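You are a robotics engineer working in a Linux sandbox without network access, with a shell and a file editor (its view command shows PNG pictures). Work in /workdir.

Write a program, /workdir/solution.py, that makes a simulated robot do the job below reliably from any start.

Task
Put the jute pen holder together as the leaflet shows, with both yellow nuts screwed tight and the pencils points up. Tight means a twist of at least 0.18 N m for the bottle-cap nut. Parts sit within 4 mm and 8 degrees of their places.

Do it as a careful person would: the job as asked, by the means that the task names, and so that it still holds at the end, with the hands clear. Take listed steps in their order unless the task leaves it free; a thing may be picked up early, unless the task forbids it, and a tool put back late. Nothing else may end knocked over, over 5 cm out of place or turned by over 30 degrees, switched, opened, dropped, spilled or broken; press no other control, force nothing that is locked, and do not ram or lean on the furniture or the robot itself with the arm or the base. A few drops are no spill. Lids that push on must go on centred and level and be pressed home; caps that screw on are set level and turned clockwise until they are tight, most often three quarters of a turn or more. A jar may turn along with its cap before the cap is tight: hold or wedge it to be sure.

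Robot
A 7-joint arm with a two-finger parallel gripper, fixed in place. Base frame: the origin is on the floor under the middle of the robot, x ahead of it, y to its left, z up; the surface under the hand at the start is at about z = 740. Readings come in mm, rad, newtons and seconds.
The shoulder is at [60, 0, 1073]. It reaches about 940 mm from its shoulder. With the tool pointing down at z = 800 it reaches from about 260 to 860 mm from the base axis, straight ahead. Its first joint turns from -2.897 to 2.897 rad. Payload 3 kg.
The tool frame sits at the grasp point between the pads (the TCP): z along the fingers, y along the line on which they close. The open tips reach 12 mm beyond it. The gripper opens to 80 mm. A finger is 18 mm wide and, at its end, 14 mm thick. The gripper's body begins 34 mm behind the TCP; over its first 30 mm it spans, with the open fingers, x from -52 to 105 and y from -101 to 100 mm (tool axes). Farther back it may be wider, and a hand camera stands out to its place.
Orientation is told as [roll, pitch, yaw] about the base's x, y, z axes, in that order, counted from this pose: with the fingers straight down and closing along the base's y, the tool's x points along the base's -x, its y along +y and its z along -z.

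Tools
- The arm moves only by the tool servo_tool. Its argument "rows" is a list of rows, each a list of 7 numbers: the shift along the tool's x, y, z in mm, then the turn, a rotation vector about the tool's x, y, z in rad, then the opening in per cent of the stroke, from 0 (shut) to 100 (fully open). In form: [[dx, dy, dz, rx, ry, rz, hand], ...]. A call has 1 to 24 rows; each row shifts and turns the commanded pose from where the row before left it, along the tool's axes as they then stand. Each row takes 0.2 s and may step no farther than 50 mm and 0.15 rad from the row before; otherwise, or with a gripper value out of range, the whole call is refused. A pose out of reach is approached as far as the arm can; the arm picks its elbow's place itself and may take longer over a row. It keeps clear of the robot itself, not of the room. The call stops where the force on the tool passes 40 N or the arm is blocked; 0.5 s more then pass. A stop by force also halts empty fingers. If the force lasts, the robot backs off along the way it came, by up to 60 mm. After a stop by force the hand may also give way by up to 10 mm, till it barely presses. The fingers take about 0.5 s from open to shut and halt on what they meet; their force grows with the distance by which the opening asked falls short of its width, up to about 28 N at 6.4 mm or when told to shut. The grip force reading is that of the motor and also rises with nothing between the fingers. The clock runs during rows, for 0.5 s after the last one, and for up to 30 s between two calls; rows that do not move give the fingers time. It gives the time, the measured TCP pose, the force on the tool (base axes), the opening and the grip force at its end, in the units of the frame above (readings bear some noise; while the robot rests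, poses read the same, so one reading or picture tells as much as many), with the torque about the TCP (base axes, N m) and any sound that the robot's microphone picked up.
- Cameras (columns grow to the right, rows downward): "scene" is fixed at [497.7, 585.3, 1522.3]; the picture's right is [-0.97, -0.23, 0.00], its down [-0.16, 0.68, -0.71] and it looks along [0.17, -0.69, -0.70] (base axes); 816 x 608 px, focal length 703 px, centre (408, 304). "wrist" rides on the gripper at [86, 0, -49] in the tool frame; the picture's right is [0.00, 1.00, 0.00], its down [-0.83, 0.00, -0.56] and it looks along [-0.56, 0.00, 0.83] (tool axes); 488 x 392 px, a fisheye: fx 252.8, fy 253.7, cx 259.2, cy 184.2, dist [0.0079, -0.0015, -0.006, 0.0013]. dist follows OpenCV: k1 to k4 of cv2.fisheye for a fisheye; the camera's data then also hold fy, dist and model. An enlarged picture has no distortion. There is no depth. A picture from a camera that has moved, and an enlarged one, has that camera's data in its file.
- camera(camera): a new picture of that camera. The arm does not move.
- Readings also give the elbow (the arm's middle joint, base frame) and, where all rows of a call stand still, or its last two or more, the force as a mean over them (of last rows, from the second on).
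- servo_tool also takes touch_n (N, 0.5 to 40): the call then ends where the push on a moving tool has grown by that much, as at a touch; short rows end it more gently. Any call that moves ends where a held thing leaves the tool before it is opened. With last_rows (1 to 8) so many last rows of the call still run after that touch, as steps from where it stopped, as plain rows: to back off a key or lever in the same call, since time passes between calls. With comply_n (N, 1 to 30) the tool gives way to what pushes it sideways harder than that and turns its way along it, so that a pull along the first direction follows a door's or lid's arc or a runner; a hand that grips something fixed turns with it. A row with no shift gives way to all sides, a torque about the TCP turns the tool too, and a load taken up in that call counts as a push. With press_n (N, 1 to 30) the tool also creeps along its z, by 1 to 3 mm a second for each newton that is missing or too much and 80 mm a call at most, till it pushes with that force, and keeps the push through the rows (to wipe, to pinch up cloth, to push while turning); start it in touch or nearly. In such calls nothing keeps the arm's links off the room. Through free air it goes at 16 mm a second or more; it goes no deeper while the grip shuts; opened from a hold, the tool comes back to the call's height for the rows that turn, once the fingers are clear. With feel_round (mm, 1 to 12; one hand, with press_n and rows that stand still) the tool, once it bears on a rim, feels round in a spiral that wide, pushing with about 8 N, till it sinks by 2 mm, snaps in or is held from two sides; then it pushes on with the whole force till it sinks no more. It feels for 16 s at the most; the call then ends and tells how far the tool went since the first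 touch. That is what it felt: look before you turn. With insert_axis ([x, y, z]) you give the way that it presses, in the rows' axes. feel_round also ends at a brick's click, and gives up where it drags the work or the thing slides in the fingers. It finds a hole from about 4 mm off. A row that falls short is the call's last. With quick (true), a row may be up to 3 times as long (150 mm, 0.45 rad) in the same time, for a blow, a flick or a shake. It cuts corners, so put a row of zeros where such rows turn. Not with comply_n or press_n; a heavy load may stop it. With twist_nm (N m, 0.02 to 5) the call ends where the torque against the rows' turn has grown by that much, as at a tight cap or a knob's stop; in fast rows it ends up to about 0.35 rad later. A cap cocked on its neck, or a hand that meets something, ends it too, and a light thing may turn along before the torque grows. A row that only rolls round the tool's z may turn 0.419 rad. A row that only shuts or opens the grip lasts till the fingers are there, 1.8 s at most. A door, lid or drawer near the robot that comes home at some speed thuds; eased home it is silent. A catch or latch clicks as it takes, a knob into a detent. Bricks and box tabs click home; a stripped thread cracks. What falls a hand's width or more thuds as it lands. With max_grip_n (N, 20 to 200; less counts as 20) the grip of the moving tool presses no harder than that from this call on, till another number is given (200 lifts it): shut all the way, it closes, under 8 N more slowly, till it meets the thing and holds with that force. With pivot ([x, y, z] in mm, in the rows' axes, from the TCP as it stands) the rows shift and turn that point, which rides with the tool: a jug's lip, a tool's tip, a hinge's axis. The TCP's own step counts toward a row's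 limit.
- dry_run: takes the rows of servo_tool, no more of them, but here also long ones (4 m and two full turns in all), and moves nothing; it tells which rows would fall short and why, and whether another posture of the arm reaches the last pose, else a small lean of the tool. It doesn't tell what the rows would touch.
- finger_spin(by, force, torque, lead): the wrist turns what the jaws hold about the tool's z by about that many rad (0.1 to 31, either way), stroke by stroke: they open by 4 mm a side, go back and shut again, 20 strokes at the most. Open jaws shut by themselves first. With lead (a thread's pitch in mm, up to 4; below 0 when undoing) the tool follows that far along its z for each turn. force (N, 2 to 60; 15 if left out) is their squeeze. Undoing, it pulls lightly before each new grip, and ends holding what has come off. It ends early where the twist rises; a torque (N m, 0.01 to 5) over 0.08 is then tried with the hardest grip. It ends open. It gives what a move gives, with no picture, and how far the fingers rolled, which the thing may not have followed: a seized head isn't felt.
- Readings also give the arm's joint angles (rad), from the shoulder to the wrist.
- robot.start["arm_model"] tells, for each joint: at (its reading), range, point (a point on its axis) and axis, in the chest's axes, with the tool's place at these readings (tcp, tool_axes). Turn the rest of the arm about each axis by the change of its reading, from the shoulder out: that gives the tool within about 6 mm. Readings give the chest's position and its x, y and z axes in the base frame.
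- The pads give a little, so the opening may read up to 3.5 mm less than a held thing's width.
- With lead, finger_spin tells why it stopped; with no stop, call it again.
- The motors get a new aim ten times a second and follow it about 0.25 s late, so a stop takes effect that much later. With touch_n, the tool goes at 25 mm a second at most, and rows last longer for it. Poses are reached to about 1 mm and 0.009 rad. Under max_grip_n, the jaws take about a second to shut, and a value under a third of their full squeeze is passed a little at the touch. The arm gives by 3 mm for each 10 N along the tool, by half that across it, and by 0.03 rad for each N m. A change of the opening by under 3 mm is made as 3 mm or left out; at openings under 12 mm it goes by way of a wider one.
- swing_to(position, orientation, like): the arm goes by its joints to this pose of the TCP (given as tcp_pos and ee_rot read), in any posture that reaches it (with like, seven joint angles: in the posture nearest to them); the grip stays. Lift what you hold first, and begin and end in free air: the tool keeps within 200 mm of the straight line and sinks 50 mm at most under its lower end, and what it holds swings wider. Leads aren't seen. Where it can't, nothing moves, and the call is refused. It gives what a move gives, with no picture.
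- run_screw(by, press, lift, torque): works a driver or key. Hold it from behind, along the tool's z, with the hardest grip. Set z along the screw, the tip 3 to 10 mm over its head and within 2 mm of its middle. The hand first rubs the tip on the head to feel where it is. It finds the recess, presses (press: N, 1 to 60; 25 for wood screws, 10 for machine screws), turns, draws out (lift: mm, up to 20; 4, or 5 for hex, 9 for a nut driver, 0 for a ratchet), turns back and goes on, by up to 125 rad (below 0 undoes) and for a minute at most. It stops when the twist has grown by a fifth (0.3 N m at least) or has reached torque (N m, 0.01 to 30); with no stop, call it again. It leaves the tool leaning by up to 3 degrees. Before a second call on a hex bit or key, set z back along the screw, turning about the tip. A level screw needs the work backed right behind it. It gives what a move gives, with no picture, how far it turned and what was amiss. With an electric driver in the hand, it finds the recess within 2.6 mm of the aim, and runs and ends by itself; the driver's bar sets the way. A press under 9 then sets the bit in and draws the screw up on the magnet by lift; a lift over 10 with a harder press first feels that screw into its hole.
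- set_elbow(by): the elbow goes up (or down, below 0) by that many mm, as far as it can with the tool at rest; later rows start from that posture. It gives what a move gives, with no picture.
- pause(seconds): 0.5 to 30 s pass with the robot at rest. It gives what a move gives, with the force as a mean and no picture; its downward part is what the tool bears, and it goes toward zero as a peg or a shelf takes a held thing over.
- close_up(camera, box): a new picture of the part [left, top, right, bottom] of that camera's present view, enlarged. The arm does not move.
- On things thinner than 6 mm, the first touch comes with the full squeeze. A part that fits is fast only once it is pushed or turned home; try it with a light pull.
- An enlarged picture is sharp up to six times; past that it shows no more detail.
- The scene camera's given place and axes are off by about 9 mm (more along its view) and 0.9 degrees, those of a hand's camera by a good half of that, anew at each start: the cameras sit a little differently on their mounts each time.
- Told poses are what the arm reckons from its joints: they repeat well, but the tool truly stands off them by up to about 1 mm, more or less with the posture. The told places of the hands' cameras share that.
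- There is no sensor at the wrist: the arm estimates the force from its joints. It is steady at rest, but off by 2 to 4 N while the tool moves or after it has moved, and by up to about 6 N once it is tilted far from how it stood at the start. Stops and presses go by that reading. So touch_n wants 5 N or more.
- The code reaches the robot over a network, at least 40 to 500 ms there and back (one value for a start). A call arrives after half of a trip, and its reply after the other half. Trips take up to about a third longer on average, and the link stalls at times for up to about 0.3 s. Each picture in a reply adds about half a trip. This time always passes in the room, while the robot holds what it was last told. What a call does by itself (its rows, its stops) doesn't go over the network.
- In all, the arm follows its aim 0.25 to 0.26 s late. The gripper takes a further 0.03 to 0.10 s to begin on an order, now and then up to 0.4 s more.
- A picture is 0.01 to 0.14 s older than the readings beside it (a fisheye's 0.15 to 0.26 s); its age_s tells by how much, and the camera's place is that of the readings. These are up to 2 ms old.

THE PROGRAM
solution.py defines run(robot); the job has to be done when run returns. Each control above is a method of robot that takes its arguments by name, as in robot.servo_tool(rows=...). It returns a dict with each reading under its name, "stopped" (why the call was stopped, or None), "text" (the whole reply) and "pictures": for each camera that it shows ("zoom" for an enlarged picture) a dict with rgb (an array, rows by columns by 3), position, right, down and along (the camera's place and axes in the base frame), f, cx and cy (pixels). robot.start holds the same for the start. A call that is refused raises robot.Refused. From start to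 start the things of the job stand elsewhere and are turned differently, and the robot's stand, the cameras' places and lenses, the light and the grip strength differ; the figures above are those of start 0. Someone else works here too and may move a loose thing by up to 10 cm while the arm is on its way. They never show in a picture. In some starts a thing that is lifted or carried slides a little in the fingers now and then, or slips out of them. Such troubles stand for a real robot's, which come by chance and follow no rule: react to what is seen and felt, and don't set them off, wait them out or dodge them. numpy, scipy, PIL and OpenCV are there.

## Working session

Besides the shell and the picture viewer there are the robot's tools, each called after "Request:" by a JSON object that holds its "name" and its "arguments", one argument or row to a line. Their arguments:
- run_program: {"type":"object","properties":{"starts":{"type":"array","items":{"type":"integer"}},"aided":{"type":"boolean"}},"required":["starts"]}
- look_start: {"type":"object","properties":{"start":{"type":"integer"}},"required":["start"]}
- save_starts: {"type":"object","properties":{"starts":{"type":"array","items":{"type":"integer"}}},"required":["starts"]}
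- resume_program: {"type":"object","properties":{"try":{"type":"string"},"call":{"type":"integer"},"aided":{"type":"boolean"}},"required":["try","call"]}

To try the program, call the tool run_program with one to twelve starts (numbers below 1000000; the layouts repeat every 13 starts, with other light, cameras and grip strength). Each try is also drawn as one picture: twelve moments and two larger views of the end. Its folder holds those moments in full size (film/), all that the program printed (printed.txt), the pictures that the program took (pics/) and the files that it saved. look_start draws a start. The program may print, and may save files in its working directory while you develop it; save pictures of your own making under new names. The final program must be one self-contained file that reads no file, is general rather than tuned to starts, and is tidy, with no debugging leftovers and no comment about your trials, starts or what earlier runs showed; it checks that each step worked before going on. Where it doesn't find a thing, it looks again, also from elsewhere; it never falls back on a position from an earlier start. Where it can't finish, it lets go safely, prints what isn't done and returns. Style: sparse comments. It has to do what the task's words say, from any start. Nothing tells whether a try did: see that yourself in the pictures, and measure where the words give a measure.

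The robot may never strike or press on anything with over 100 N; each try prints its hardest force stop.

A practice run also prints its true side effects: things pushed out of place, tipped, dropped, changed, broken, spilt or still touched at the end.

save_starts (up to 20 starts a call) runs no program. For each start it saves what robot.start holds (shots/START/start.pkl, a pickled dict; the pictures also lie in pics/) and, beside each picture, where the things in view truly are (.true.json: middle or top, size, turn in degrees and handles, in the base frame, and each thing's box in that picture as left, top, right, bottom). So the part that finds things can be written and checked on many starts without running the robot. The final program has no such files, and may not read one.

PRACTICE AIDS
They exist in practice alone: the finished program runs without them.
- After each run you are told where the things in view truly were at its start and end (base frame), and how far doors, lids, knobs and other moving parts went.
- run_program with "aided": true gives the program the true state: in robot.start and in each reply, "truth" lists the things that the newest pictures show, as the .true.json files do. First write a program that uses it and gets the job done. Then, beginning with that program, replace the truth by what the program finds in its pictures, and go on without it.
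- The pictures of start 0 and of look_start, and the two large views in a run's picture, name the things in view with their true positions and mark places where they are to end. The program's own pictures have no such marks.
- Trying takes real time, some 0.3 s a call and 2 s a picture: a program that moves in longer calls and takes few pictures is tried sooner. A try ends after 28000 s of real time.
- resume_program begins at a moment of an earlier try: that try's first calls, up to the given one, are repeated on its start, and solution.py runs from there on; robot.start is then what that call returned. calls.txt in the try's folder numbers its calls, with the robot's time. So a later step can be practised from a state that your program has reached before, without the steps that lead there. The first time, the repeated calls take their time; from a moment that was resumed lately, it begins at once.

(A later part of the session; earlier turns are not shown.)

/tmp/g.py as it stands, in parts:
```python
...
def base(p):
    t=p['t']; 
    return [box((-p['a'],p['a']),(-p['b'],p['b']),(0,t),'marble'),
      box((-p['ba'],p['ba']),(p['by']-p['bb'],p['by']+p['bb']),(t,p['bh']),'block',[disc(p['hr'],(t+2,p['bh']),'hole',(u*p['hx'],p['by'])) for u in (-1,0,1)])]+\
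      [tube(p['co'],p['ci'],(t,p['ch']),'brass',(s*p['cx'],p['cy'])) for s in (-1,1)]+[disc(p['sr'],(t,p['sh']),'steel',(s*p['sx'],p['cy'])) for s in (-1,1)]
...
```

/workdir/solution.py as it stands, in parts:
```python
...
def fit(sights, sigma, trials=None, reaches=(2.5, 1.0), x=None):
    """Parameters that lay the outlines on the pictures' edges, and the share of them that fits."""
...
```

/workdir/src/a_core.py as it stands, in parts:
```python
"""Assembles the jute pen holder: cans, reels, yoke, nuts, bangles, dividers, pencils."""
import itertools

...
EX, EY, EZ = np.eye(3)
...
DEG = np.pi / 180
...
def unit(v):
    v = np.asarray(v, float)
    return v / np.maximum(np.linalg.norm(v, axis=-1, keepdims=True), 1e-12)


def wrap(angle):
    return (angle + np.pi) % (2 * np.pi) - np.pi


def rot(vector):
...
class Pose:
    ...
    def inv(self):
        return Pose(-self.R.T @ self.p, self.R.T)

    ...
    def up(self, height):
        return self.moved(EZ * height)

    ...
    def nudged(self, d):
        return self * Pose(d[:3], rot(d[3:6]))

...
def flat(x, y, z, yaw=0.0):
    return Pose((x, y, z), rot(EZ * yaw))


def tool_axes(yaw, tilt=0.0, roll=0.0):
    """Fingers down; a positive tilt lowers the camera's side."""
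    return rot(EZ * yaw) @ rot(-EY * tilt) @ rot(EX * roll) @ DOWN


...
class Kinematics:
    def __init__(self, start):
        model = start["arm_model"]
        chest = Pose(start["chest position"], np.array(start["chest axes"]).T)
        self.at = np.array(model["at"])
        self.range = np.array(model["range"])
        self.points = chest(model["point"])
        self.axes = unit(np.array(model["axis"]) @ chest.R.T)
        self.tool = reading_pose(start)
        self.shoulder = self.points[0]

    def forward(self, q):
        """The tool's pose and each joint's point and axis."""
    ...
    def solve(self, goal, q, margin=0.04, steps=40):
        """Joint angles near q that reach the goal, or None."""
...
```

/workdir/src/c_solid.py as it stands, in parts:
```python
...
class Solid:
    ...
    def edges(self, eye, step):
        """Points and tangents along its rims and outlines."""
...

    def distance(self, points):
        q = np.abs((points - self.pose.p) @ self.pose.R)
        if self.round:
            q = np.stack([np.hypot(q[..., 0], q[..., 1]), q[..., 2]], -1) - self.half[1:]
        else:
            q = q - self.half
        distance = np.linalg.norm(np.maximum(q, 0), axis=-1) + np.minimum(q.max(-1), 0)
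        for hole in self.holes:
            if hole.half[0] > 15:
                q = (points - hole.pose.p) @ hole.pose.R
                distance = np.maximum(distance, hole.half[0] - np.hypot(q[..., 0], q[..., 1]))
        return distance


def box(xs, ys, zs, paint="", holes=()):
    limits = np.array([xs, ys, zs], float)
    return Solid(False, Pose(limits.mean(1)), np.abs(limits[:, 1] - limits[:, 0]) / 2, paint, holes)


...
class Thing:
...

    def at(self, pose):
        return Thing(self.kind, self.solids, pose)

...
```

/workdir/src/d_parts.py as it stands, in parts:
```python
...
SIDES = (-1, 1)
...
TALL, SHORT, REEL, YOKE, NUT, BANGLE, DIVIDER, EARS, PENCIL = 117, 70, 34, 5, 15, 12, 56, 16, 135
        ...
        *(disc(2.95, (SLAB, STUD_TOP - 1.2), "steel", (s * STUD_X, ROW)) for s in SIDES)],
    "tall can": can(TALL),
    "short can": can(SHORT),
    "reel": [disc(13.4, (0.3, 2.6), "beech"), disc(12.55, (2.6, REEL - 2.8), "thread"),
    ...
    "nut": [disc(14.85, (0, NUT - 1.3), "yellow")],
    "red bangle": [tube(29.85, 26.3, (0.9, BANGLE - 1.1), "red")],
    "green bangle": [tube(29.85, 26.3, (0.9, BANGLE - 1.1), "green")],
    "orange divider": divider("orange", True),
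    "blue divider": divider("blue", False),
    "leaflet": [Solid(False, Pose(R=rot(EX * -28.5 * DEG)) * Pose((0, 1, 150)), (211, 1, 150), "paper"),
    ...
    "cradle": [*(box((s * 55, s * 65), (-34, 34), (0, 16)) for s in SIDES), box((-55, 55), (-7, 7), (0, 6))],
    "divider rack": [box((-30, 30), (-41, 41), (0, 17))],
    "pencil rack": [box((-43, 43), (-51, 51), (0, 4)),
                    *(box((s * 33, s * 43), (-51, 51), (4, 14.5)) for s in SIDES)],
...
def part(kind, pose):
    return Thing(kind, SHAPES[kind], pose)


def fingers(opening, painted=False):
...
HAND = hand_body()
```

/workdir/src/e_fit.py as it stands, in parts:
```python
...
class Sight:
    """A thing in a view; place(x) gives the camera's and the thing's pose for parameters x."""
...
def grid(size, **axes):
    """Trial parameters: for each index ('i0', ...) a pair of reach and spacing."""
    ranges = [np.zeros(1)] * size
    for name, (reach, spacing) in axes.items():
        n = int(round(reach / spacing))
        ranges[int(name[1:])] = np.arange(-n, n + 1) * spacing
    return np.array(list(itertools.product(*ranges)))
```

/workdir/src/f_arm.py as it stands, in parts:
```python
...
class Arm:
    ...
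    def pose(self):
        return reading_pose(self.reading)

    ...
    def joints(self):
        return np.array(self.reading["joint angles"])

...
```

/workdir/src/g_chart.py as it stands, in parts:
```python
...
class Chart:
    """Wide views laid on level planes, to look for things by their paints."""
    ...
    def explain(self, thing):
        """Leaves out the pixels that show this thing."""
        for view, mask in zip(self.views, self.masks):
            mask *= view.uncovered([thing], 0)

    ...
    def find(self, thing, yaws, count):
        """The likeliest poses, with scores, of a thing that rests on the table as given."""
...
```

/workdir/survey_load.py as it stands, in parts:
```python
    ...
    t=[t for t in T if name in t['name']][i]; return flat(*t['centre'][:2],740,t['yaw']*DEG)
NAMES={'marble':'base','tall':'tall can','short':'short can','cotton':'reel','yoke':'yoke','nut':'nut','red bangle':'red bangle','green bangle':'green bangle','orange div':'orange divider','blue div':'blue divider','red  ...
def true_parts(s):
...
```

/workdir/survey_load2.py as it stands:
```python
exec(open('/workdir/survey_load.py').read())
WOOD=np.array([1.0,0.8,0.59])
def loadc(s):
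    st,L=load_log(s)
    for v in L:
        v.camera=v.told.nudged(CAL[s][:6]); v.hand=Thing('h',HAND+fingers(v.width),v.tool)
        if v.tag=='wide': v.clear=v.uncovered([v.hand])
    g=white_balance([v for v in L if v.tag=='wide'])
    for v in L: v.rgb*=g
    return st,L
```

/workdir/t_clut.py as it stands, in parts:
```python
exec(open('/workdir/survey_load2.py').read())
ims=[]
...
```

```bash
cd /workdir && python3 - <<'EOF'
s=open('src/a_core.py').read()
s=s.replace('''        self.range = np.array(model["range"])
''','''        self.range = np.array(model["range"])
        self.range[3, 0] = 0.45
''')
s+='''
    def azimuth(self, point):
        return np.arctan2(point[1] - self.shoulder[1], point[0] - self.shoulder[0])

    def posture(self, goal):
        """Joint angles with the elbow up that reach the goal, or None."""
        wrist = goal((0, 0, -207)) - self.shoulder
        if np.linalg.norm(wrist) > 810:
            return None
        azimuth = self.azimuth(self.shoulder + wrist)
        roll = wrap(azimuth - np.arctan2(-goal.R[0, 1], goal.R[1, 1]) + 0.78) - 0.78
        return self.solve(goal, [azimuth, 0, 0, 2.1, 0, 1.0, np.clip(roll, -3.5, 1.95)])

    def strain(self, q):
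        """Grows as the arm stretches out or a joint nears its limit."""
        room = np.minimum(q - self.range[:, 0], self.range[:, 1] - q)
        return 4 * max(0, 1.1 - q[3]) + 8 * np.maximum(0, 0.25 - np.delete(room, 3)).sum()
'''
open('src/a_core.py','w').write(s)

s=open('src/c_solid.py').read()
s=s.replace('''    def distance(self, points):
        q = np.abs''','''    def surface(self, step):
        x, y, z = (np.linspace(-h, h, int(2 * h / step) + 2) for h in self.half)
        if self.round:
            r = self.half[0]
            turns = np.linspace(0, 2 * np.pi, int(2 * np.pi * r / step) + 6, endpoint=False)
            polar = [(r, h) for h in z] + [(a, h) for a in np.arange(r - step, 0, -step) for h in z[[0, -1]]]
            points = np.vstack([np.column_stack([a * np.cos(turns), a * np.sin(turns), h + 0 * turns])
                                for a, h in polar])
        else:
            faces = (x[[0, -1]], y, z), (x, y[[0, -1]], z), (x, y, z[[0, -1]])
            points = np.vstack([np.stack(np.meshgrid(*face), -1).reshape(-1, 3) for face in faces])
        points = self.pose(points)
        return points[self.distance(points) < 0.1]

    def distance(self, points):
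        q = np.abs''')
s=s.replace('''    def at(self, pose):''','''    def points(self):
        return self.pose(np.vstack([solid.cloud for solid in self.solids]))

    def at(self, pose):''')
s=s.replace('''    def surface(self, step):
''','''    @functools.cached_property
    def cloud(self):
        step = 3 if self.half.max() < 140 else 10
''')
open('src/c_solid.py','w').write(s)
s=open('src/a_core.py').read()
s=s.replace("import itertools","import functools\nimport itertools")
open('src/a_core.py','w').write(s)
EOF
cat > src/h_plan.py <<'EOF'


# ---------------------------------------------------------------- choosing grasps

PAD = 3.0
ROUND = np.arange(0, 360, 10) * DEG
TWOFOLD = np.array([0, np.pi])


class Grasp:
    """The tool's pose in a part's frame, with the pads' middle at a point of it."""

    def __init__(self, point, width, tilt, yaw=0, roll=0, cost=0.0):
        axes = tool_axes(yaw * DEG, tilt * DEG, roll * DEG)
        self.pose = Pose(np.array(point, float) - axes[:, 2] * PAD, axes)
        self.width, self.cost = width, cost + 0.4 * (tilt / 20) ** 2 + 0.1 * abs(roll)


def over(floor, tilt):
    """The lowest height of the pads' middle that keeps the tips off a floor."""
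    return floor + 10.6 * np.cos(tilt * DEG) + 8.5 * abs(np.sin(tilt * DEG))


def grasps(kind):
    """The ways to hold a part, and the turns about its axis that leave it the same."""
    tilts = (0, 10, 18, 25, 32, 40, 47)
    if kind.endswith("can"):
        top = TALL if kind == "tall can" else SHORT
        return [Grasp((0, 0, top - 17), 50, t) for t in tilts], ROUND
    if kind == "reel":
        return [Grasp((0, 0, h), 26, t, cost=c) for t in tilts for h, c in ((21, 0), (27, 1.5))], ROUND
    if kind == "nut":
        return [Grasp((0, 0, over(0, t)), 30, t) for t in tilts], ROUND
    if kind.endswith("bangle"):
        return [Grasp((0, 0, over(0, t)), 60, t) for t in tilts], ROUND
    if kind == "yoke":
        return [Grasp((x, 0, max(z, over(floor, t))), width, t, roll=r, cost=x / 60)
                for x, z, width, floor in ((46, 3, 68, -6), (54, 3, 68, -6), (79, 2.5, 32, -12))
                for t in (0, 8, 16, 25) for r in (0, -5, 5, -10, 10) if width * np.tan(abs(r) * DEG) < 7], TWOFOLD
    if kind.endswith("divider"):
        height = DIVIDER - 7
        faces = [Grasp((x, 0, height), 4, t, cost=abs(x) / 20) for x in (0, 13, -13) for t in tilts]
        return faces + [Grasp((0, 0, height), 50, t, yaw=90, cost=0.3) for t in tilts], TWOFOLD
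    return [Grasp((1.5, 0, z), 7, t, cost=abs(z - 78) / 10 + abs(t - 46) / 5 - 0.4 * (t / 20) ** 2)
            for z in (72, 78, 84) for t in (40, 46, 52)], ROUND


def clearance(solids, tool, points):
    local = tool.inv()(points)
    near = local[(np.abs(local - (20, 0, -80)) < (115, 130, 125)).all(1)]
    return min([25.0] + [solid.distance(near).min() for solid in solids if len(near)])


def way_out(tool):
    """Upwards, in the plane between the pads."""
    return unit(EZ - tool.R[:, 1] * tool.R[2, 1])


HAND_POINTS = np.vstack([solid.edges(EZ, 40)[0] for solid in HAND])


class Stance:
    """A pose of the tool on a part, how wide the fingers may open there, and what speaks against it."""

    def __init__(self, pose, spin, opening, room, cost):
        self.pose, self.spin, self.opening, self.room, self.cost = pose, spin, opening, room, cost
        self.joints = None


class Planner:
    def __init__(self, kin, world):
        self.kin, self.world = kin, world

    def stance(self, pose, spin, width, obstacles, gaps):
        hard, tall = obstacles
        tips = pose([(x, y * (width / 2 + 19), 12) for x in (-7, 7) for y in SIDES])
        body = min(clearance(HAND, pose, hard), pose(HAND_POINTS)[:, 2].min() - self.world.table)
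        if body < 0.5 or tips[:, 2].min() < self.world.table + 0.3:
            return None
        options = []
        for gap in gaps:
            opening = min(width + 2 * gap, 80)
            room = clearance(fingers(opening), pose, hard)
            options.append((0.3 * max(0, 3.5 - room) ** 2 + 0.3 * (gaps[0] - gap), opening, room))
            if room > 3.5:
                break
        cost, opening, room = min(options)
        if room < 0:
            return None
        cost += 0.06 * max(0, 9 - body) ** 2 + 3 * (clearance(HAND, pose, tall) < 3)
        heading = np.arctan2(-pose.R[0, 1], pose.R[1, 1])
        cost += 0.25 * abs(wrap(heading - self.kin.azimuth(pose.p)))
        return Stance(pose, spin, opening, min(room, body), cost)

    def reachable(self, stance, rise):
        """Adds the arm's posture and strain to a stance."""
        q = self.kin.posture(stance.pose)
        high = None if q is None else self.kin.solve(stance.pose.up(rise), q)
        if high is None or self.world.arm_room(self.kin.forward(q)[1]) < 0:
            return False
        stance.joints = q
        stance.cost += max(self.kin.strain(q), self.kin.strain(high))
        return True

    def stances(self, pose, grasp, spins, obstacles, gaps):
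        tools = (pose * Pose(R=rot(EZ * spin)) * grasp.pose for spin in spins)
        found = (self.stance(tool, spin, grasp.width, obstacles, gaps)
                 for tool, spin in zip(tools, spins) if tool.R[2, 2] < -0.3)
        return [stance for stance in found if stance]

    def best(self, stances, rise):
        best = None
        for stance in sorted(stances, key=lambda s: s.cost):
            if best and best.cost <= stance.cost:
                break
            if self.reachable(stance, rise) and (not best or stance.cost < best.cost):
                best = stance
        return best

    def stroke(self, stances):
        """The longest clockwise run of stances, told by its first one."""
        usable = {round(s.spin / DEG / 10) % 36: s for s in stances
                  if s.room > 2.5 and self.reachable(s, 50) and s.cost < 5}
        best = None
        for first, stance in usable.items():
            steps = 0
            while steps < 14 and (first - steps - 1) % 36 in usable:
                a, b = (usable[(first - steps - k) % 36].joints for k in (0, 1))
                if np.abs(a - b).max() > 0.6:
                    break
                steps += 1
            if steps >= 4:
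                cost = np.mean([usable[(first - k) % 36].cost for k in range(steps + 1)]) + 25 / steps
                if not best or cost < best[0]:
                    best = cost, stance, steps * 10 * DEG
        if best:
            best[1].cost, best[1].stroke = best[0], best[2]
            return best[1]

    def plan(self, thing, goal, host=None, drop=0, screw=False):
        """The best grasp with its stances at the part and at its goal, or None."""
        family, spins = grasps(thing.kind)
        here = self.world.obstacles(thing.pose.p, thing)
        there = self.world.obstacles(goal.p, thing)
        own = part(thing.kind, Pose()).points()
        best = None
        for grasp in sorted(family, key=lambda g: g.cost):
            if best and best[0] <= grasp.cost:
                break
            if clearance(HAND, grasp.pose, own) < 2:
                continue
            lifts = [h for h in range(0, drop + 1, 2) if not host or min(
                clearance(HAND, goal.up(h) * grasp.pose, host.points()) - 1.5,
                clearance(fingers(grasp.width), goal.up(h) * grasp.pose, host.points())) > 1]
            if not lifts:
                continue
            pick = self.best(self.stances(thing.pose, grasp, spins, here, (7, 5, 3)), 50)
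            if not pick:
                continue
            options = self.stances(goal.up(lifts[0]), grasp, spins, there, (4, 3))
            put = self.stroke(options) if screw else self.best(options, 60)
            if put:
                put.lift = lifts[0]
                cost = grasp.cost + pick.cost + put.cost + 0.12 * put.lift
                if not best or cost < best[0]:
                    best = cost, grasp, pick, put
        return best
EOF
cat > src/g_world.py <<'EOF'


# ---------------------------------------------------------------- what stands where

class World:
    def __init__(self, table):
        self.table = table
        self.base = None
        self.loose, self.fitted, self.fixed, self.walls = [], [], [], []
        self.clutter = np.zeros((0, 2))

    def things(self, *without):
        everything = [self.base, *self.fitted, *self.loose, *self.fixed]
        return [thing for thing in everything if thing and not any(thing is other for other in without)]

    def obstacles(self, point, *without, reach=300):
        """Points of what surely stands near a point, and of how high unknown things may stand."""
        low, high = (np.column_stack([self.clutter, np.full(len(self.clutter), self.table + height)])
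                     for height in (26, 53))
        known = np.vstack([low, *(thing.points() for thing in self.things(*without) + self.walls)])
        return [p[np.linalg.norm(p[:, :2] - point[:2], axis=1) < reach] for p in (known, high)]

    def arm_room(self, joints):
        """How far wrist and forearm keep from the walls and the leaflet."""
        points = np.linspace(joints[3], joints[5], 5)
        big = self.walls + [thing for thing in self.fixed if thing.kind == "leaflet"]
        return min([100] + [thing.distance(points).min() - 70 for thing in big])
EOF
cat > t_plan.py <<'EOF'
exec(open('/workdir/survey_load2.py').read())
import time
def goals(B):
    g=lambda u,v,z,yaw=0:B*flat(u,v,z,yaw)
    return [('short can',g(33,16,17),{}),('tall can',g(-33,16,17),{}),('reel',g(-105,16,17),{}),('reel',g(105,16,17),{}),('yoke',g(0,16,51),{}),
    ('nut',g(-105,16,56),dict(screw=True)),('nut',g(105,16,56),dict(screw=True)),
    ('red bangle',g(-33,16,56),dict(host=1,drop=60)),('green bangle',g(33,16,56),dict(host=0,drop=30)),('green bangle',g(-33,16,68),dict(host=1,drop=48)),('red bangle',g(33,16,68),dict(host=0,drop=12)),
    ('orange divider',g(33,16,47),dict(host=0,drop=10)),('blue divider',g(33,16,47,np.pi/2),dict(host=0,drop=10)),
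    ('red pencil',g(-42,-41,19),{}),('yellow pencil',g(0,-41,19),{}),('blue pencil',g(42,-41,19),{})]
for s in map(int,sys.argv[1:]):
    st,L=loadc(s); P=true_parts(s); W=[v for v in L if v.tag=='wide']; D={p.kind:p for p in P}
    Y=D['yoke'].pose; T=Y.up(-16)
    w=World(740); w.base=D['base']; w.loose=[p for p in P if p.kind!='base']
    ch=Chart(W,740,Y((0,-120,0)),560)
    if sum(p.kind=='nut' for p in P)<2:
        ch.explain(D['nut']); w.loose.append(part('nut',ch.find(part('nut',Pose()),[0],1)[0][1]))
    lf=T*flat(-15,95,0,0)
    x,sh=fit([Sight(v,part('leaflet',lf),lambda x,v=v:(v.camera,lf.nudged([x[0],x[1],0,0,0,x[2]])),[v.hand],5) for v in W],[50,50,.2],grid(3,i0=(60,6),i1=(45,3),i2=(.2,.015)),(8,4,3))
    w.fixed=[part('leaflet',lf.nudged([x[0],x[1],0,0,0,x[2]])),part('cradle',T),part('divider rack',T*Pose((-205,-15.5,0))),part('pencil rack',T*Pose((217,-25,0)))]
    w.walls=[Thing('wall',[box((-402,-400),(-600,500),(0,600))],T)]
    kin=Kinematics(st); pl=Planner(kin,w); print('start',s,'leaflet',x,round(sh,2))
    for kind,goal,o in goals(w.base.pose):
        o=dict(o)
        if 'host' in o: o['host']=w.fitted[o['host']]
        t=time.time(); c=[p for p in w.loose if p.kind==kind]
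        c.sort(key=lambda p:-np.linalg.norm(p.pose.p[:2]-kin.shoulder[:2])); th=c[0]
        r=pl.plan(th,goal,**o); rr=np.linalg.norm(th.pose.p[:2]-kin.shoulder[:2])
        if r:
            cost,g,a,b=r; tilt=np.degrees(np.arccos(-g.pose.R[2,2])); hd=lambda q:np.degrees(wrap(np.arctan2(-q.R[0,1],q.R[1,1])-w.base.pose.yaw))
            print(f"  {kind:15s} r{rr:.0f} {time.time()-t:4.1f}s cost {cost:4.1f} w{g.width} at {np.round(g.pose((0,0,3)))} tilt {tilt:.0f} | pick hd {hd(a.pose):4.0f} open {a.opening} room {a.room:4.1f} q4 {a.joints[3]:.2f} c {a.cost:.1f} | put hd {hd(b.pose):4.0f} room {b.room:4.1f} lift {b.lift} c {b.cost:.1f}", np.degrees(getattr(b,'stroke',0)).round() or '')
        else: print(f"  {kind:15s} r{rr:.0f} {time.time()-t:4.1f}s NO PLAN")
        w.loose.remove(th); w.fitted.append(part(kind,goal))
EOF
(OMP_NUM_THREADS=1 timeout 550 python3 t_plan.py 17 > v/o1.txt 2>&1 & OMP_NUM_THREADS=1 timeout 550 python3 t_plan.py 20 > v/o2.txt 2>&1; wait); cat v/o1.txt v/o2.txt
```

```text
start 17 leaflet [-3.315 -1.177  0.113] 0.57
  short can       r614  0.4s cost  0.0 w50 at [ 0.  0. 53.] tilt 0 | pick hd  120 open 64 room  5.8 q4 1.96 c 0.0 | put hd  100 room 22.9 lift 0 c 0.0 
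  tall can        r680  0.2s cost  0.0 w50 at [  0.   0. 100.] tilt 0 | pick hd  126 open 64 room 25.0 q4 1.68 c 0.0 | put hd  110 room 23.6 lift 0 c 0.0 
  reel            r795  1.7s cost  0.6 w26 at [ 0.  0. 21.] tilt 18 | pick hd  123 open 40 room 17.5 q4 1.28 c 0.0 | put hd   50 room 10.6 lift 0 c 0.3 
  reel            r495  1.0s cost  0.3 w26 at [ 0.  0. 21.] tilt 10 | pick hd  118 open 40 room  6.4 q4 2.47 c 0.0 | put hd  140 room  9.9 lift 0 c 0.2 
  yoke            r822  0.6s NO PLAN
  nut             r754  1.9s cost  5.9 w30 at [ 0.  0. 13.] tilt 18 | pick hd  160 open 44 room  6.2 q4 1.49 c 0.1 | put hd   60 room  3.6 lift 0 c 5.5 60.0
  nut             r754  2.7s cost  2.3 w30 at [ 0.  0. 12.] tilt 10 | pick hd  170 open 44 room 15.9 q4 1.36 c 0.2 | put hd -130 room  4.4 lift 0 c 2.1 140.0
  red bangle      r656  2.9s cost  5.4 w60 at [ 0.  0. 11.] tilt 0 | pick hd   89 open 74 room  9.3 q4 1.75 c 0.0 | put hd  110 room  4.4 lift 34 c 1.3 
  green bangle    r671  3.1s cost  0.9 w60 at [ 0.  0. 13.] tilt 25 | pick hd  110 open 74 room  5.0 q4 1.94 c 0.1 | put hd  140 room  3.9 lift 0 c 0.2 
  green bangle    r476  2.2s cost  3.9 w60 at [ 0.  0. 11.] tilt 0 | pick hd   89 open 74 room 20.5 q4 2.43 c 0.0 | put hd  110 room  4.4 lift 22 c 1.3 
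  red bangle      r456  1.2s cost  0.5 w60 at [ 0.  0. 13.] tilt 18 | pick hd  100 open 74 room 25.0 q4 2.64 c 0.0 | put hd  140 room  6.4 lift 0 c 0.2 
  orange divider  r854  0.8s NO PLAN
  blue divider    r894  0.7s cost  4.8 w50 at [ 0.  0. 49.] tilt 47 | pick hd   93 open 64 room 19.4 q4 0.70 c 1.7 | put hd -180 room  4.3 lift 2 c 0.3 
  red pencil      r780  0.5s NO PLAN
  yellow pencil   r814  0.4s NO PLAN
  blue pencil     r742  2.9s cost  2.4 w7 at [ 2.  0. 78.] tilt 46 | pick hd    3 open 21 room  1.5 q4 0.93 c 2.3 | put hd  140 room 13.4 lift 0 c 0.2 
start 20 leaflet [ 6.013  3.979 -0.182] 0.67
  short can       r728  0.3s cost  0.0 w50 at [ 0.  0. 53.] tilt 0 | pick hd  158 open 64 room 25.0 q4 1.39 c 0.0 | put hd  140 room 19.5 lift 0 c 0.0 
  tall can        r850  0.5s cost  0.7 w50 at [  0.   0. 100.] tilt 25 | pick hd  159 open 64 room 25.0 q4 1.08 c 0.1 | put hd  150 room 25.0 lift 0 c 0.0 
  reel            r888  2.0s NO PLAN
  reel            r572  0.8s cost  0.1 w26 at [ 0.  0. 21.] tilt 10 | pick hd  163 open 40 room 25.0 q4 2.21 c 0.0 | put hd  140 room  9.9 lift 0 c 0.0 
  yoke            r702  1.6s NO PLAN
  nut             r500  2.9s cost  5.3 w30 at [ 0.  0. 13.] tilt 18 | pick hd  156 open 44 room 14.2 q4 2.51 c 0.0 | put hd   10 room  4.5 lift 0 c 5.0 70.0
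  nut             r380  2.8s cost  2.1 w30 at [ 0.  0. 11.] tilt 0 | pick hd  146 open 44 room 25.0 q4 2.73 c 0.0 | put hd -110 room  2.7 lift 0 c 2.1 140.0
  red bangle      r650  4.5s cost  5.7 w60 at [ 0.  0. 11.] tilt 0 | pick hd   44 open 74 room  7.8 q4 1.77 c 0.4 | put hd  150 room  4.4 lift 34 c 1.3 
  green bangle    r671  2.1s cost  0.6 w60 at [ 0.  0. 13.] tilt 25 | pick hd  105 open 74 room 10.1 q4 1.96 c 0.0 | put hd  140 room  3.9 lift 0 c 0.0 
  green bangle    r260  2.1s cost  3.9 w60 at [ 0.  0. 11.] tilt 0 | pick hd  119 open 74 room 25.0 q4 3.00 c 0.0 | put hd  150 room  4.4 lift 22 c 1.3 
  red bangle      r456  1.7s cost  0.3 w60 at [ 0.  0. 13.] tilt 18 | pick hd  129 open 74 room 25.0 q4 2.64 c 0.0 | put hd  140 room  6.4 lift 0 c 0.0 
  orange divider  r801  1.1s cost  2.0 w4 at [-13.   0.  49.] tilt 18 | pick hd -168 open 18 room 11.3 q4 1.22 c 0.2 | put hd -180 room  2.3 lift 2 c 0.6 
  blue divider    r833  0.8s cost  2.0 w50 at [ 0.  0. 49.] tilt 25 | pick hd  102 open 64 room 25.0 q4 0.98 c 0.7 | put hd -180 room  4.8 lift 2 c 0.2 
  red pencil      r614  2.1s cost  4.2 w7 at [ 2.  0. 78.] tilt 52 | pick hd   12 open 17 room  2.1 q4 1.98 c 1.6 | put hd  130 room  8.5 lift 0 c 1.4 
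  yellow pencil   r646  2.1s cost  2.3 w7 at [ 2.  0. 78.] tilt 46 | pick hd   12 open 21 room  1.7 q4 1.83 c 1.4 | put hd  170 room  4.6 lift 0 c 0.9 
  blue pencil     r579  1.1s cost  1.5 w7 at [ 2.  0. 78.] tilt 46 | pick hd   12 open 21 room  1.8 q4 2.08 c 1.4 | put hd  170 room  7.9 lift 0 c 0.1 
```

```bash
cd /workdir && python3 - <<'EOF'
s=open('src/h_plan.py').read()
s=s.replace("    tilts = (0, 10, 18, 25, 32, 40, 47)\n","    tilts = (0, 10, 18, 25, 32, 40, 47, -10, -20, -30, -38, -46)\n")
s=s.replace('''    return [Grasp((1.5, 0, z), 7, t, cost=abs(z - 78) / 10 + abs(t - 46) / 5 - 0.4 * (t / 20) ** 2)
            for z in (72, 78, 84) for t in (40, 46, 52)], ROUND''','''    return [Grasp((np.sign(t) * 1.5, 0, z), 7, t, cost=abs(z - 72) / 10 + abs(t - 54) / 40 - 0.4 * (t / 20) ** 2)
            for z in (62, 72, 82) for t in (46, 54, 62, 70, -68, -78)], np.arange(0, 360, 6) * DEG''')
s=s.replace("for tool, spin in zip(tools, spins) if tool.R[2, 2] < -0.3)","for tool, spin in zip(tools, spins) if tool.R[2, 2] < -0.15 and abs(tool.R[2, 1]) < 0.45)")
open('src/h_plan.py','w').write(s)
s=open('t_plan.py').read()
s=s.replace('''        else: print(f"  {kind:15s} r{rr:.0f} {time.time()-t:4.1f}s NO PLAN")''','''        else:
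            print(f"  {kind:15s} r{rr:.0f} {time.time()-t:4.1f}s NO PLAN")
            if kind=='yoke':
                here=w.obstacles(th.pose.p,th); there=w.obstacles(goal.p,th)
                for g in grasps(kind)[0]:
                    if abs(g.pose.R[2,1])>.1: continue
                    o=[]
                    for P0,ob in ((th.pose,here),(goal,there)):
                        for sp in TWOFOLD:
                            tl=P0*Pose(R=rot(EZ*sp))*g.pose; o.append('%5.1f/%5.1f/%d'%(clearance(HAND,tl,ob[0]),clearance(fingers(g.width+6),tl,ob[0]),kin.posture(tl) is not None))
                    print('     ',np.round(g.pose((0,0,3))),np.round(np.degrees(g.pose.R[:,2])),*o)''')
open('t_plan.py','w').write(s)
EOF
(OMP_NUM_THREADS=1 timeout 550 python3 t_plan.py 17 > v/o1.txt 2>&1 & OMP_NUM_THREADS=1 timeout 550 python3 t_plan.py 20 > v/o2.txt 2>&1; wait); grep -v -E "can|nut|bangle" v/o1.txt v/o2.txt -h
```

```text
start 17 leaflet [-3.315 -1.177  0.113] 0.57
  reel            r795  2.5s cost  0.6 w26 at [ 0.  0. 21.] tilt 18 | pick hd  123 open 40 room 17.5 q4 1.28 c 0.0 | put hd   50 room 10.6 lift 0 c 0.3 
  reel            r495  1.3s cost  0.3 w26 at [ 0.  0. 21.] tilt 10 | pick hd  118 open 40 room  6.4 q4 2.47 c 0.0 | put hd  140 room  9.9 lift 0 c 0.2 
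  yoke            r822  0.6s NO PLAN
      [46.  0.  5.] [  0.   0. -57.] -12.6/  3.0/0 -14.9/  3.0/0  -1.9/  3.8/1 -14.2/  3.8/1
      [46.  0.  5.] [  0.  -5. -57.]  -7.0/  2.3/0 -16.0/  2.3/0  -4.0/  7.8/1 -14.7/ -0.5/1
      [46.  0.  5.] [  0.   5. -57.] -14.5/  2.3/1 -14.4/  2.3/0  -4.0/ -0.5/1 -14.7/  7.8/1
      [46.  0.  6.] [  8.   0. -57.] -13.7/  3.0/0 -15.9/  3.0/0  -6.5/  3.8/1 -14.9/  3.8/1
      [46.  0.  6.] [  8.  -5. -57.]  -7.9/  2.3/0 -15.9/  2.3/0  -8.0/  7.7/1 -15.0/ -0.2/1
      [46.  0.  6.] [  8.   5. -57.] -14.3/  2.3/0 -14.5/  2.3/0  -8.0/ -0.2/1 -15.0/  7.7/1
      [46.  0.  7.] [ 16.   0. -55.] -15.0/  3.4/0 -16.0/  3.4/0 -11.7/  3.9/1 -14.8/  3.9/1
      [46.  0.  7.] [ 16.  -5. -55.]  -9.7/  2.4/0 -15.9/  2.4/0 -11.9/  7.5/1 -15.0/ -0.4/1
      [46.  0.  7.] [ 16.   5. -55.] -14.8/  2.4/0 -14.5/  2.4/0 -11.9/ -0.4/1 -15.0/  7.5/1
      [46.  0.  7.] [ 24.   0. -52.] -14.7/  4.3/0 -14.5/  4.3/0 -10.4/  3.5/1 -14.9/  3.5/1
      [46.  0.  7.] [ 24.  -5. -52.] -11.3/  2.2/0 -15.5/  2.2/0 -10.1/  7.2/1 -15.0/  0.1/1
      [46.  0.  7.] [ 24.   5. -52.] -14.9/  2.2/0 -11.7/  2.2/0 -10.1/  0.1/1 -15.0/  7.2/1
      [54.  0.  5.] [  0.   0. -57.] -12.6/  3.0/0 -14.9/  3.0/0  -3.8/  3.8/1 -14.2/  3.8/1
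      [54.  0.  5.] [  0.  -5. -57.]  -6.8/  2.3/0 -16.0/  2.3/0  -4.5/  7.8/1 -15.0/ -0.5/1
      [54.  0.  5.] [  0.   5. -57.] -14.5/  2.3/1 -14.4/  2.3/0  -4.5/ -0.5/1 -15.0/  7.8/1
      [54.  0.  6.] [  8.   0. -57.] -13.7/  3.0/0 -16.0/  3.0/0  -5.8/  3.8/1 -15.0/  3.8/1
      [54.  0.  6.] [  8.  -5. -57.]  -7.2/  2.3/0 -15.9/  2.3/0  -5.4/  7.8/1 -15.0/ -0.1/1
      [54.  0.  6.] [  8.   5. -57.] -14.7/  2.3/1 -14.9/  2.3/0  -5.4/ -0.1/1 -15.0/  7.8/1
      [54.  0.  7.] [ 16.   0. -55.] -14.9/  3.0/0 -16.0/  3.0/0  -6.0/  3.7/1 -14.8/  3.7/1
      [54.  0.  7.] [ 16.  -5. -55.] -10.0/  2.2/0 -16.0/  2.2/0  -6.7/  7.5/1 -15.0/ -0.1/1
      [54.  0.  7.] [ 16.   5. -55.] -14.9/  2.2/0 -14.9/  2.2/0  -6.7/ -0.1/1 -15.0/  7.5/1
      [54.  0.  7.] [ 24.   0. -52.] -15.0/  3.0/0 -15.5/  3.0/0  -9.0/  3.6/1 -14.9/  3.6/1
      [54.  0.  7.] [ 24.  -5. -52.] -13.4/  2.2/0 -15.8/  2.2/0  -9.9/  7.1/1 -14.9/  0.4/1
      [54.  0.  7.] [ 24.   5. -52.] -14.8/  2.2/0 -14.1/  2.2/0  -9.9/  0.4/1 -14.9/  7.1/1
      [79.  0.  2.] [  0.   0. -57.]   5.0/  5.5/0 -13.3/  5.5/0 -12.2/ 12.5/1  -5.3/ 12.5/1
      [79.  0.  2.] [  0.  -5. -57.]   6.5/  5.5/0 -16.0/  5.5/0 -11.7/ 12.2/1  -5.4/ 12.2/1
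      [79.  0.  2.] [  0.   5. -57.]  -3.6/  5.5/1  -9.4/  5.5/0 -11.7/ 12.2/1  -5.4/ 12.2/1
      [79.  0.  2.] [  8.   0. -57.]  -3.3/  5.7/0 -15.9/  5.7/0  -7.0/ 11.9/1 -13.2/ 11.9/1
      [79.  0.  2.] [  8.  -5. -57.]  -1.3/  5.7/0 -15.1/  5.7/0  -8.3/ 11.5/1 -13.3/ 11.5/1
      [79.  0.  2.] [  8.   5. -57.]  -3.8/  5.7/1 -13.8/  5.7/0  -8.3/ 11.5/1 -13.3/ 11.5/1
      [79.  0.  2.] [ 16.   0. -55.]  -9.4/  5.6/0 -15.9/  5.6/0  -5.4/ 11.4/1 -14.7/ 11.4/1
      [79.  0.  3.] [ 16.  -5. -55.]  -7.2/  4.8/0 -15.8/  4.8/0  -4.9/ 10.6/1 -15.0/ 10.3/1
      [79.  0.  3.] [ 16.   5. -55.]  -9.6/  4.8/0 -14.8/  4.8/0  -4.9/ 10.6/1 -15.0/ 10.3/1
      [79.  0.  2.] [ 24.   0. -52.] -13.9/  5.0/0 -15.8/  5.0/0  -5.4/ 10.1/1 -15.0/ 10.1/1
      [79.  0.  2.] [ 24.  -5. -52.] -12.3/  3.4/0 -19.5/  3.4/0  -6.7/  6.7/1 -14.9/  6.7/1
      [79.  0.  2.] [ 24.   5. -52.] -14.6/  3.4/0 -14.8/  3.4/0  -6.7/  6.7/1 -14.9/  6.7/1
  orange divider  r854  1.1s NO PLAN
  blue divider    r894  0.9s cost  4.8 w50 at [ 0.  0. 49.] tilt 47 | pick hd   93 open 64 room 19.4 q4 0.70 c 1.7 | put hd -180 room  4.3 lift 2 c 0.3 
  red pencil      r780  7.0s cost  3.7 w7 at [ 2.  0. 72.] tilt 70 | pick hd    3 open 17 room  2.6 q4 0.78 c 2.5 | put hd  132 room  5.5 lift 0 c 0.8 
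  yellow pencil   r814  3.1s cost  6.9 w7 at [ 2.  0. 72.] tilt 70 | pick hd    3 open 13 room  0.0 q4 0.81 c 6.4 | put hd  132 room 13.3 lift 0 c 0.1 
  blue pencil     r742  2.2s cost  0.9 w7 at [ 2.  0. 72.] tilt 70 | pick hd    3 open 21 room  3.0 q4 1.18 c 0.4 | put hd  126 room 14.5 lift 0 c 0.1 
start 20 leaflet [ 6.013  3.979 -0.182] 0.67
  reel            r888  3.0s NO PLAN
  reel            r572  1.0s cost  0.1 w26 at [ 0.  0. 21.] tilt 10 | pick hd  163 open 40 room 25.0 q4 2.21 c 0.0 | put hd  140 room  9.9 lift 0 c 0.0 
  yoke            r702  1.5s NO PLAN
      [46.  0.  5.] [  0.   0. -57.]  13.8/  3.0/1   6.2/  3.0/1  -1.9/  3.8/1 -14.2/  3.8/1
      [46.  0.  5.] [  0.  -5. -57.]   7.8/  2.3/1  -2.9/  2.3/1  -4.0/  7.8/1 -14.7/ -0.5/1
      [46.  0.  5.] [  0.   5. -57.]  20.2/  2.3/1  11.0/  2.3/1  -4.0/ -0.5/1 -14.7/  7.8/1
      [46.  0.  6.] [  8.   0. -57.]  16.8/  3.0/1   8.0/  3.0/1  -6.5/  3.8/1 -14.9/  3.8/1
      [46.  0.  6.] [  8.  -5. -57.]  10.9/  2.3/1   0.5/  2.3/1  -8.0/  7.7/1 -15.0/ -0.2/1
      [46.  0.  6.] [  8.   5. -57.]  14.2/  2.3/1  13.4/  2.3/1  -8.0/ -0.2/1 -15.0/  7.7/1
      [46.  0.  7.] [ 16.   0. -55.]  18.7/  3.4/1  12.0/  3.4/1 -11.7/  3.9/1 -14.8/  3.9/1
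      [46.  0.  7.] [ 16.  -5. -55.]  11.6/  2.4/1   6.6/  2.4/1 -11.9/  7.5/1 -15.0/ -0.4/1
      [46.  0.  7.] [ 16.   5. -55.]  10.4/  2.4/1  16.5/  2.4/1 -11.9/ -0.4/1 -15.0/  7.5/1
      [46.  0.  7.] [ 24.   0. -52.]  13.3/  4.3/1  13.3/  4.3/1 -10.4/  3.5/1 -14.9/  3.5/1
      [46.  0.  7.] [ 24.  -5. -52.]  11.1/  2.2/1  11.6/  2.2/1 -10.1/  7.2/1 -15.0/  0.1/1
      [46.  0.  7.] [ 24.   5. -52.]   9.4/  2.2/1  12.2/  2.2/1 -10.1/  0.1/1 -15.0/  7.2/1
      [54.  0.  5.] [  0.   0. -57.]  12.7/  3.0/1   6.2/  3.0/1  -3.8/  3.8/1 -14.2/  3.8/1
      [54.  0.  5.] [  0.  -5. -57.]   7.5/  2.3/1  -3.0/  2.3/1  -4.5/  7.8/1 -15.0/ -0.5/1
      [54.  0.  5.] [  0.   5. -57.]  20.1/  2.3/1   9.9/  2.3/1  -4.5/ -0.5/1 -15.0/  7.8/1
      [54.  0.  6.] [  8.   0. -57.]  15.5/  3.0/1   6.3/  3.0/1  -5.8/  3.8/1 -15.0/  3.8/1
      [54.  0.  6.] [  8.  -5. -57.]   9.1/  2.3/1  -2.0/  2.3/1  -5.4/  7.8/1 -15.0/ -0.1/1
      [54.  0.  6.] [  8.   5. -57.]  17.9/  2.3/1  10.8/  2.3/1  -5.4/ -0.1/1 -15.0/  7.8/1
      [54.  0.  7.] [ 16.   0. -55.]  17.5/  3.0/1   8.4/  3.0/1  -6.0/  3.7/1 -14.8/  3.7/1
      [54.  0.  7.] [ 16.  -5. -55.]  10.3/  2.2/1   2.2/  2.2/1  -6.7/  7.5/1 -15.0/ -0.1/1
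      [54.  0.  7.] [ 16.   5. -55.]  12.5/  2.2/1  12.8/  2.2/1  -6.7/ -0.1/1 -15.0/  7.5/1
      [54.  0.  7.] [ 24.   0. -52.]  14.7/  3.0/1  11.5/  3.0/1  -9.0/  3.6/1 -14.9/  3.6/1
      [54.  0.  7.] [ 24.  -5. -52.]  10.2/  2.2/1   7.1/  2.2/1  -9.9/  7.1/1 -14.9/  0.4/1
      [54.  0.  7.] [ 24.   5. -52.]   9.2/  2.2/1  13.9/  2.2/1  -9.9/  0.4/1 -14.9/  7.1/1
      [79.  0.  2.] [  0.   0. -57.]   8.0/  0.4/1   6.2/  5.5/1 -12.2/ 12.5/1  -5.3/ 12.5/1
      [79.  0.  2.] [  0.  -5. -57.]   3.3/  0.1/1  -3.1/  5.5/1 -11.7/ 12.2/1  -5.4/ 12.2/1
      [79.  0.  2.] [  0.   5. -57.]  15.4/ -1.4/1   9.9/  5.5/1 -11.7/ 12.2/1  -5.4/ 12.2/1
      [79.  0.  2.] [  8.   0. -57.]  10.2/  1.1/1   6.2/  5.7/1  -7.0/ 11.9/1 -13.2/ 11.9/1
      [79.  0.  2.] [  8.  -5. -57.]   4.5/ -0.2/1  -3.1/  5.7/1  -8.3/ 11.5/1 -13.3/ 11.5/1
      [79.  0.  2.] [  8.   5. -57.]  17.3/ -0.6/1   9.9/  5.7/1  -8.3/ 11.5/1 -13.3/ 11.5/1
      [79.  0.  2.] [ 16.   0. -55.]  11.5/  1.7/1   6.2/  5.6/1  -5.4/ 11.4/1 -14.7/ 11.4/1
      [79.  0.  3.] [ 16.  -5. -55.]   4.9/  0.4/1  -3.1/  4.8/1  -4.9/ 10.6/1 -15.0/ 10.3/1
      [79.  0.  3.] [ 16.   5. -55.]  18.7/ -0.1/1   9.9/  4.8/1  -4.9/ 10.6/1 -15.0/ 10.3/1
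      [79.  0.  2.] [ 24.   0. -52.]  11.1/  2.1/1   6.2/  5.0/1  -5.4/ 10.1/1 -15.0/ 10.1/1
      [79.  0.  2.] [ 24.  -5. -52.]   4.1/  1.0/1  -0.9/  3.4/1  -6.7/  6.7/1 -14.9/  6.7/1
      [79.  0.  2.] [ 24.   5. -52.]  15.5/  0.4/1   9.9/  3.4/1  -6.7/  6.7/1 -14.9/  6.7/1
  orange divider  r801  1.5s cost  2.0 w4 at [-13.   0.  49.] tilt 18 | pick hd -168 open 18 room 11.3 q4 1.22 c 0.2 | put hd -180 room  2.3 lift 2 c 0.6 
  blue divider    r833  1.0s cost  2.0 w50 at [ 0.  0. 49.] tilt 25 | pick hd  102 open 64 room 25.0 q4 0.98 c 0.7 | put hd -180 room  4.8 lift 2 c 0.2 
  red pencil      r614  8.0s cost  3.3 w7 at [ 2.  0. 72.] tilt 54 | pick hd   12 open 17 room  2.0 q4 1.98 c 1.7 | put hd   90 room 19.9 lift 0 c 1.6 
  yellow pencil   r646  7.1s cost  2.7 w7 at [ 2.  0. 82.] tilt 46 | pick hd   12 open 21 room  1.7 q4 1.83 c 1.5 | put hd  168 room  6.7 lift 0 c 0.1 
  blue pencil     r579  3.4s cost  1.1 w7 at [ 2.  0. 72.] tilt 62 | pick hd   12 open 21 room  2.4 q4 2.13 c 0.8 | put hd  168 room  6.0 lift 0 c 0.1 
```

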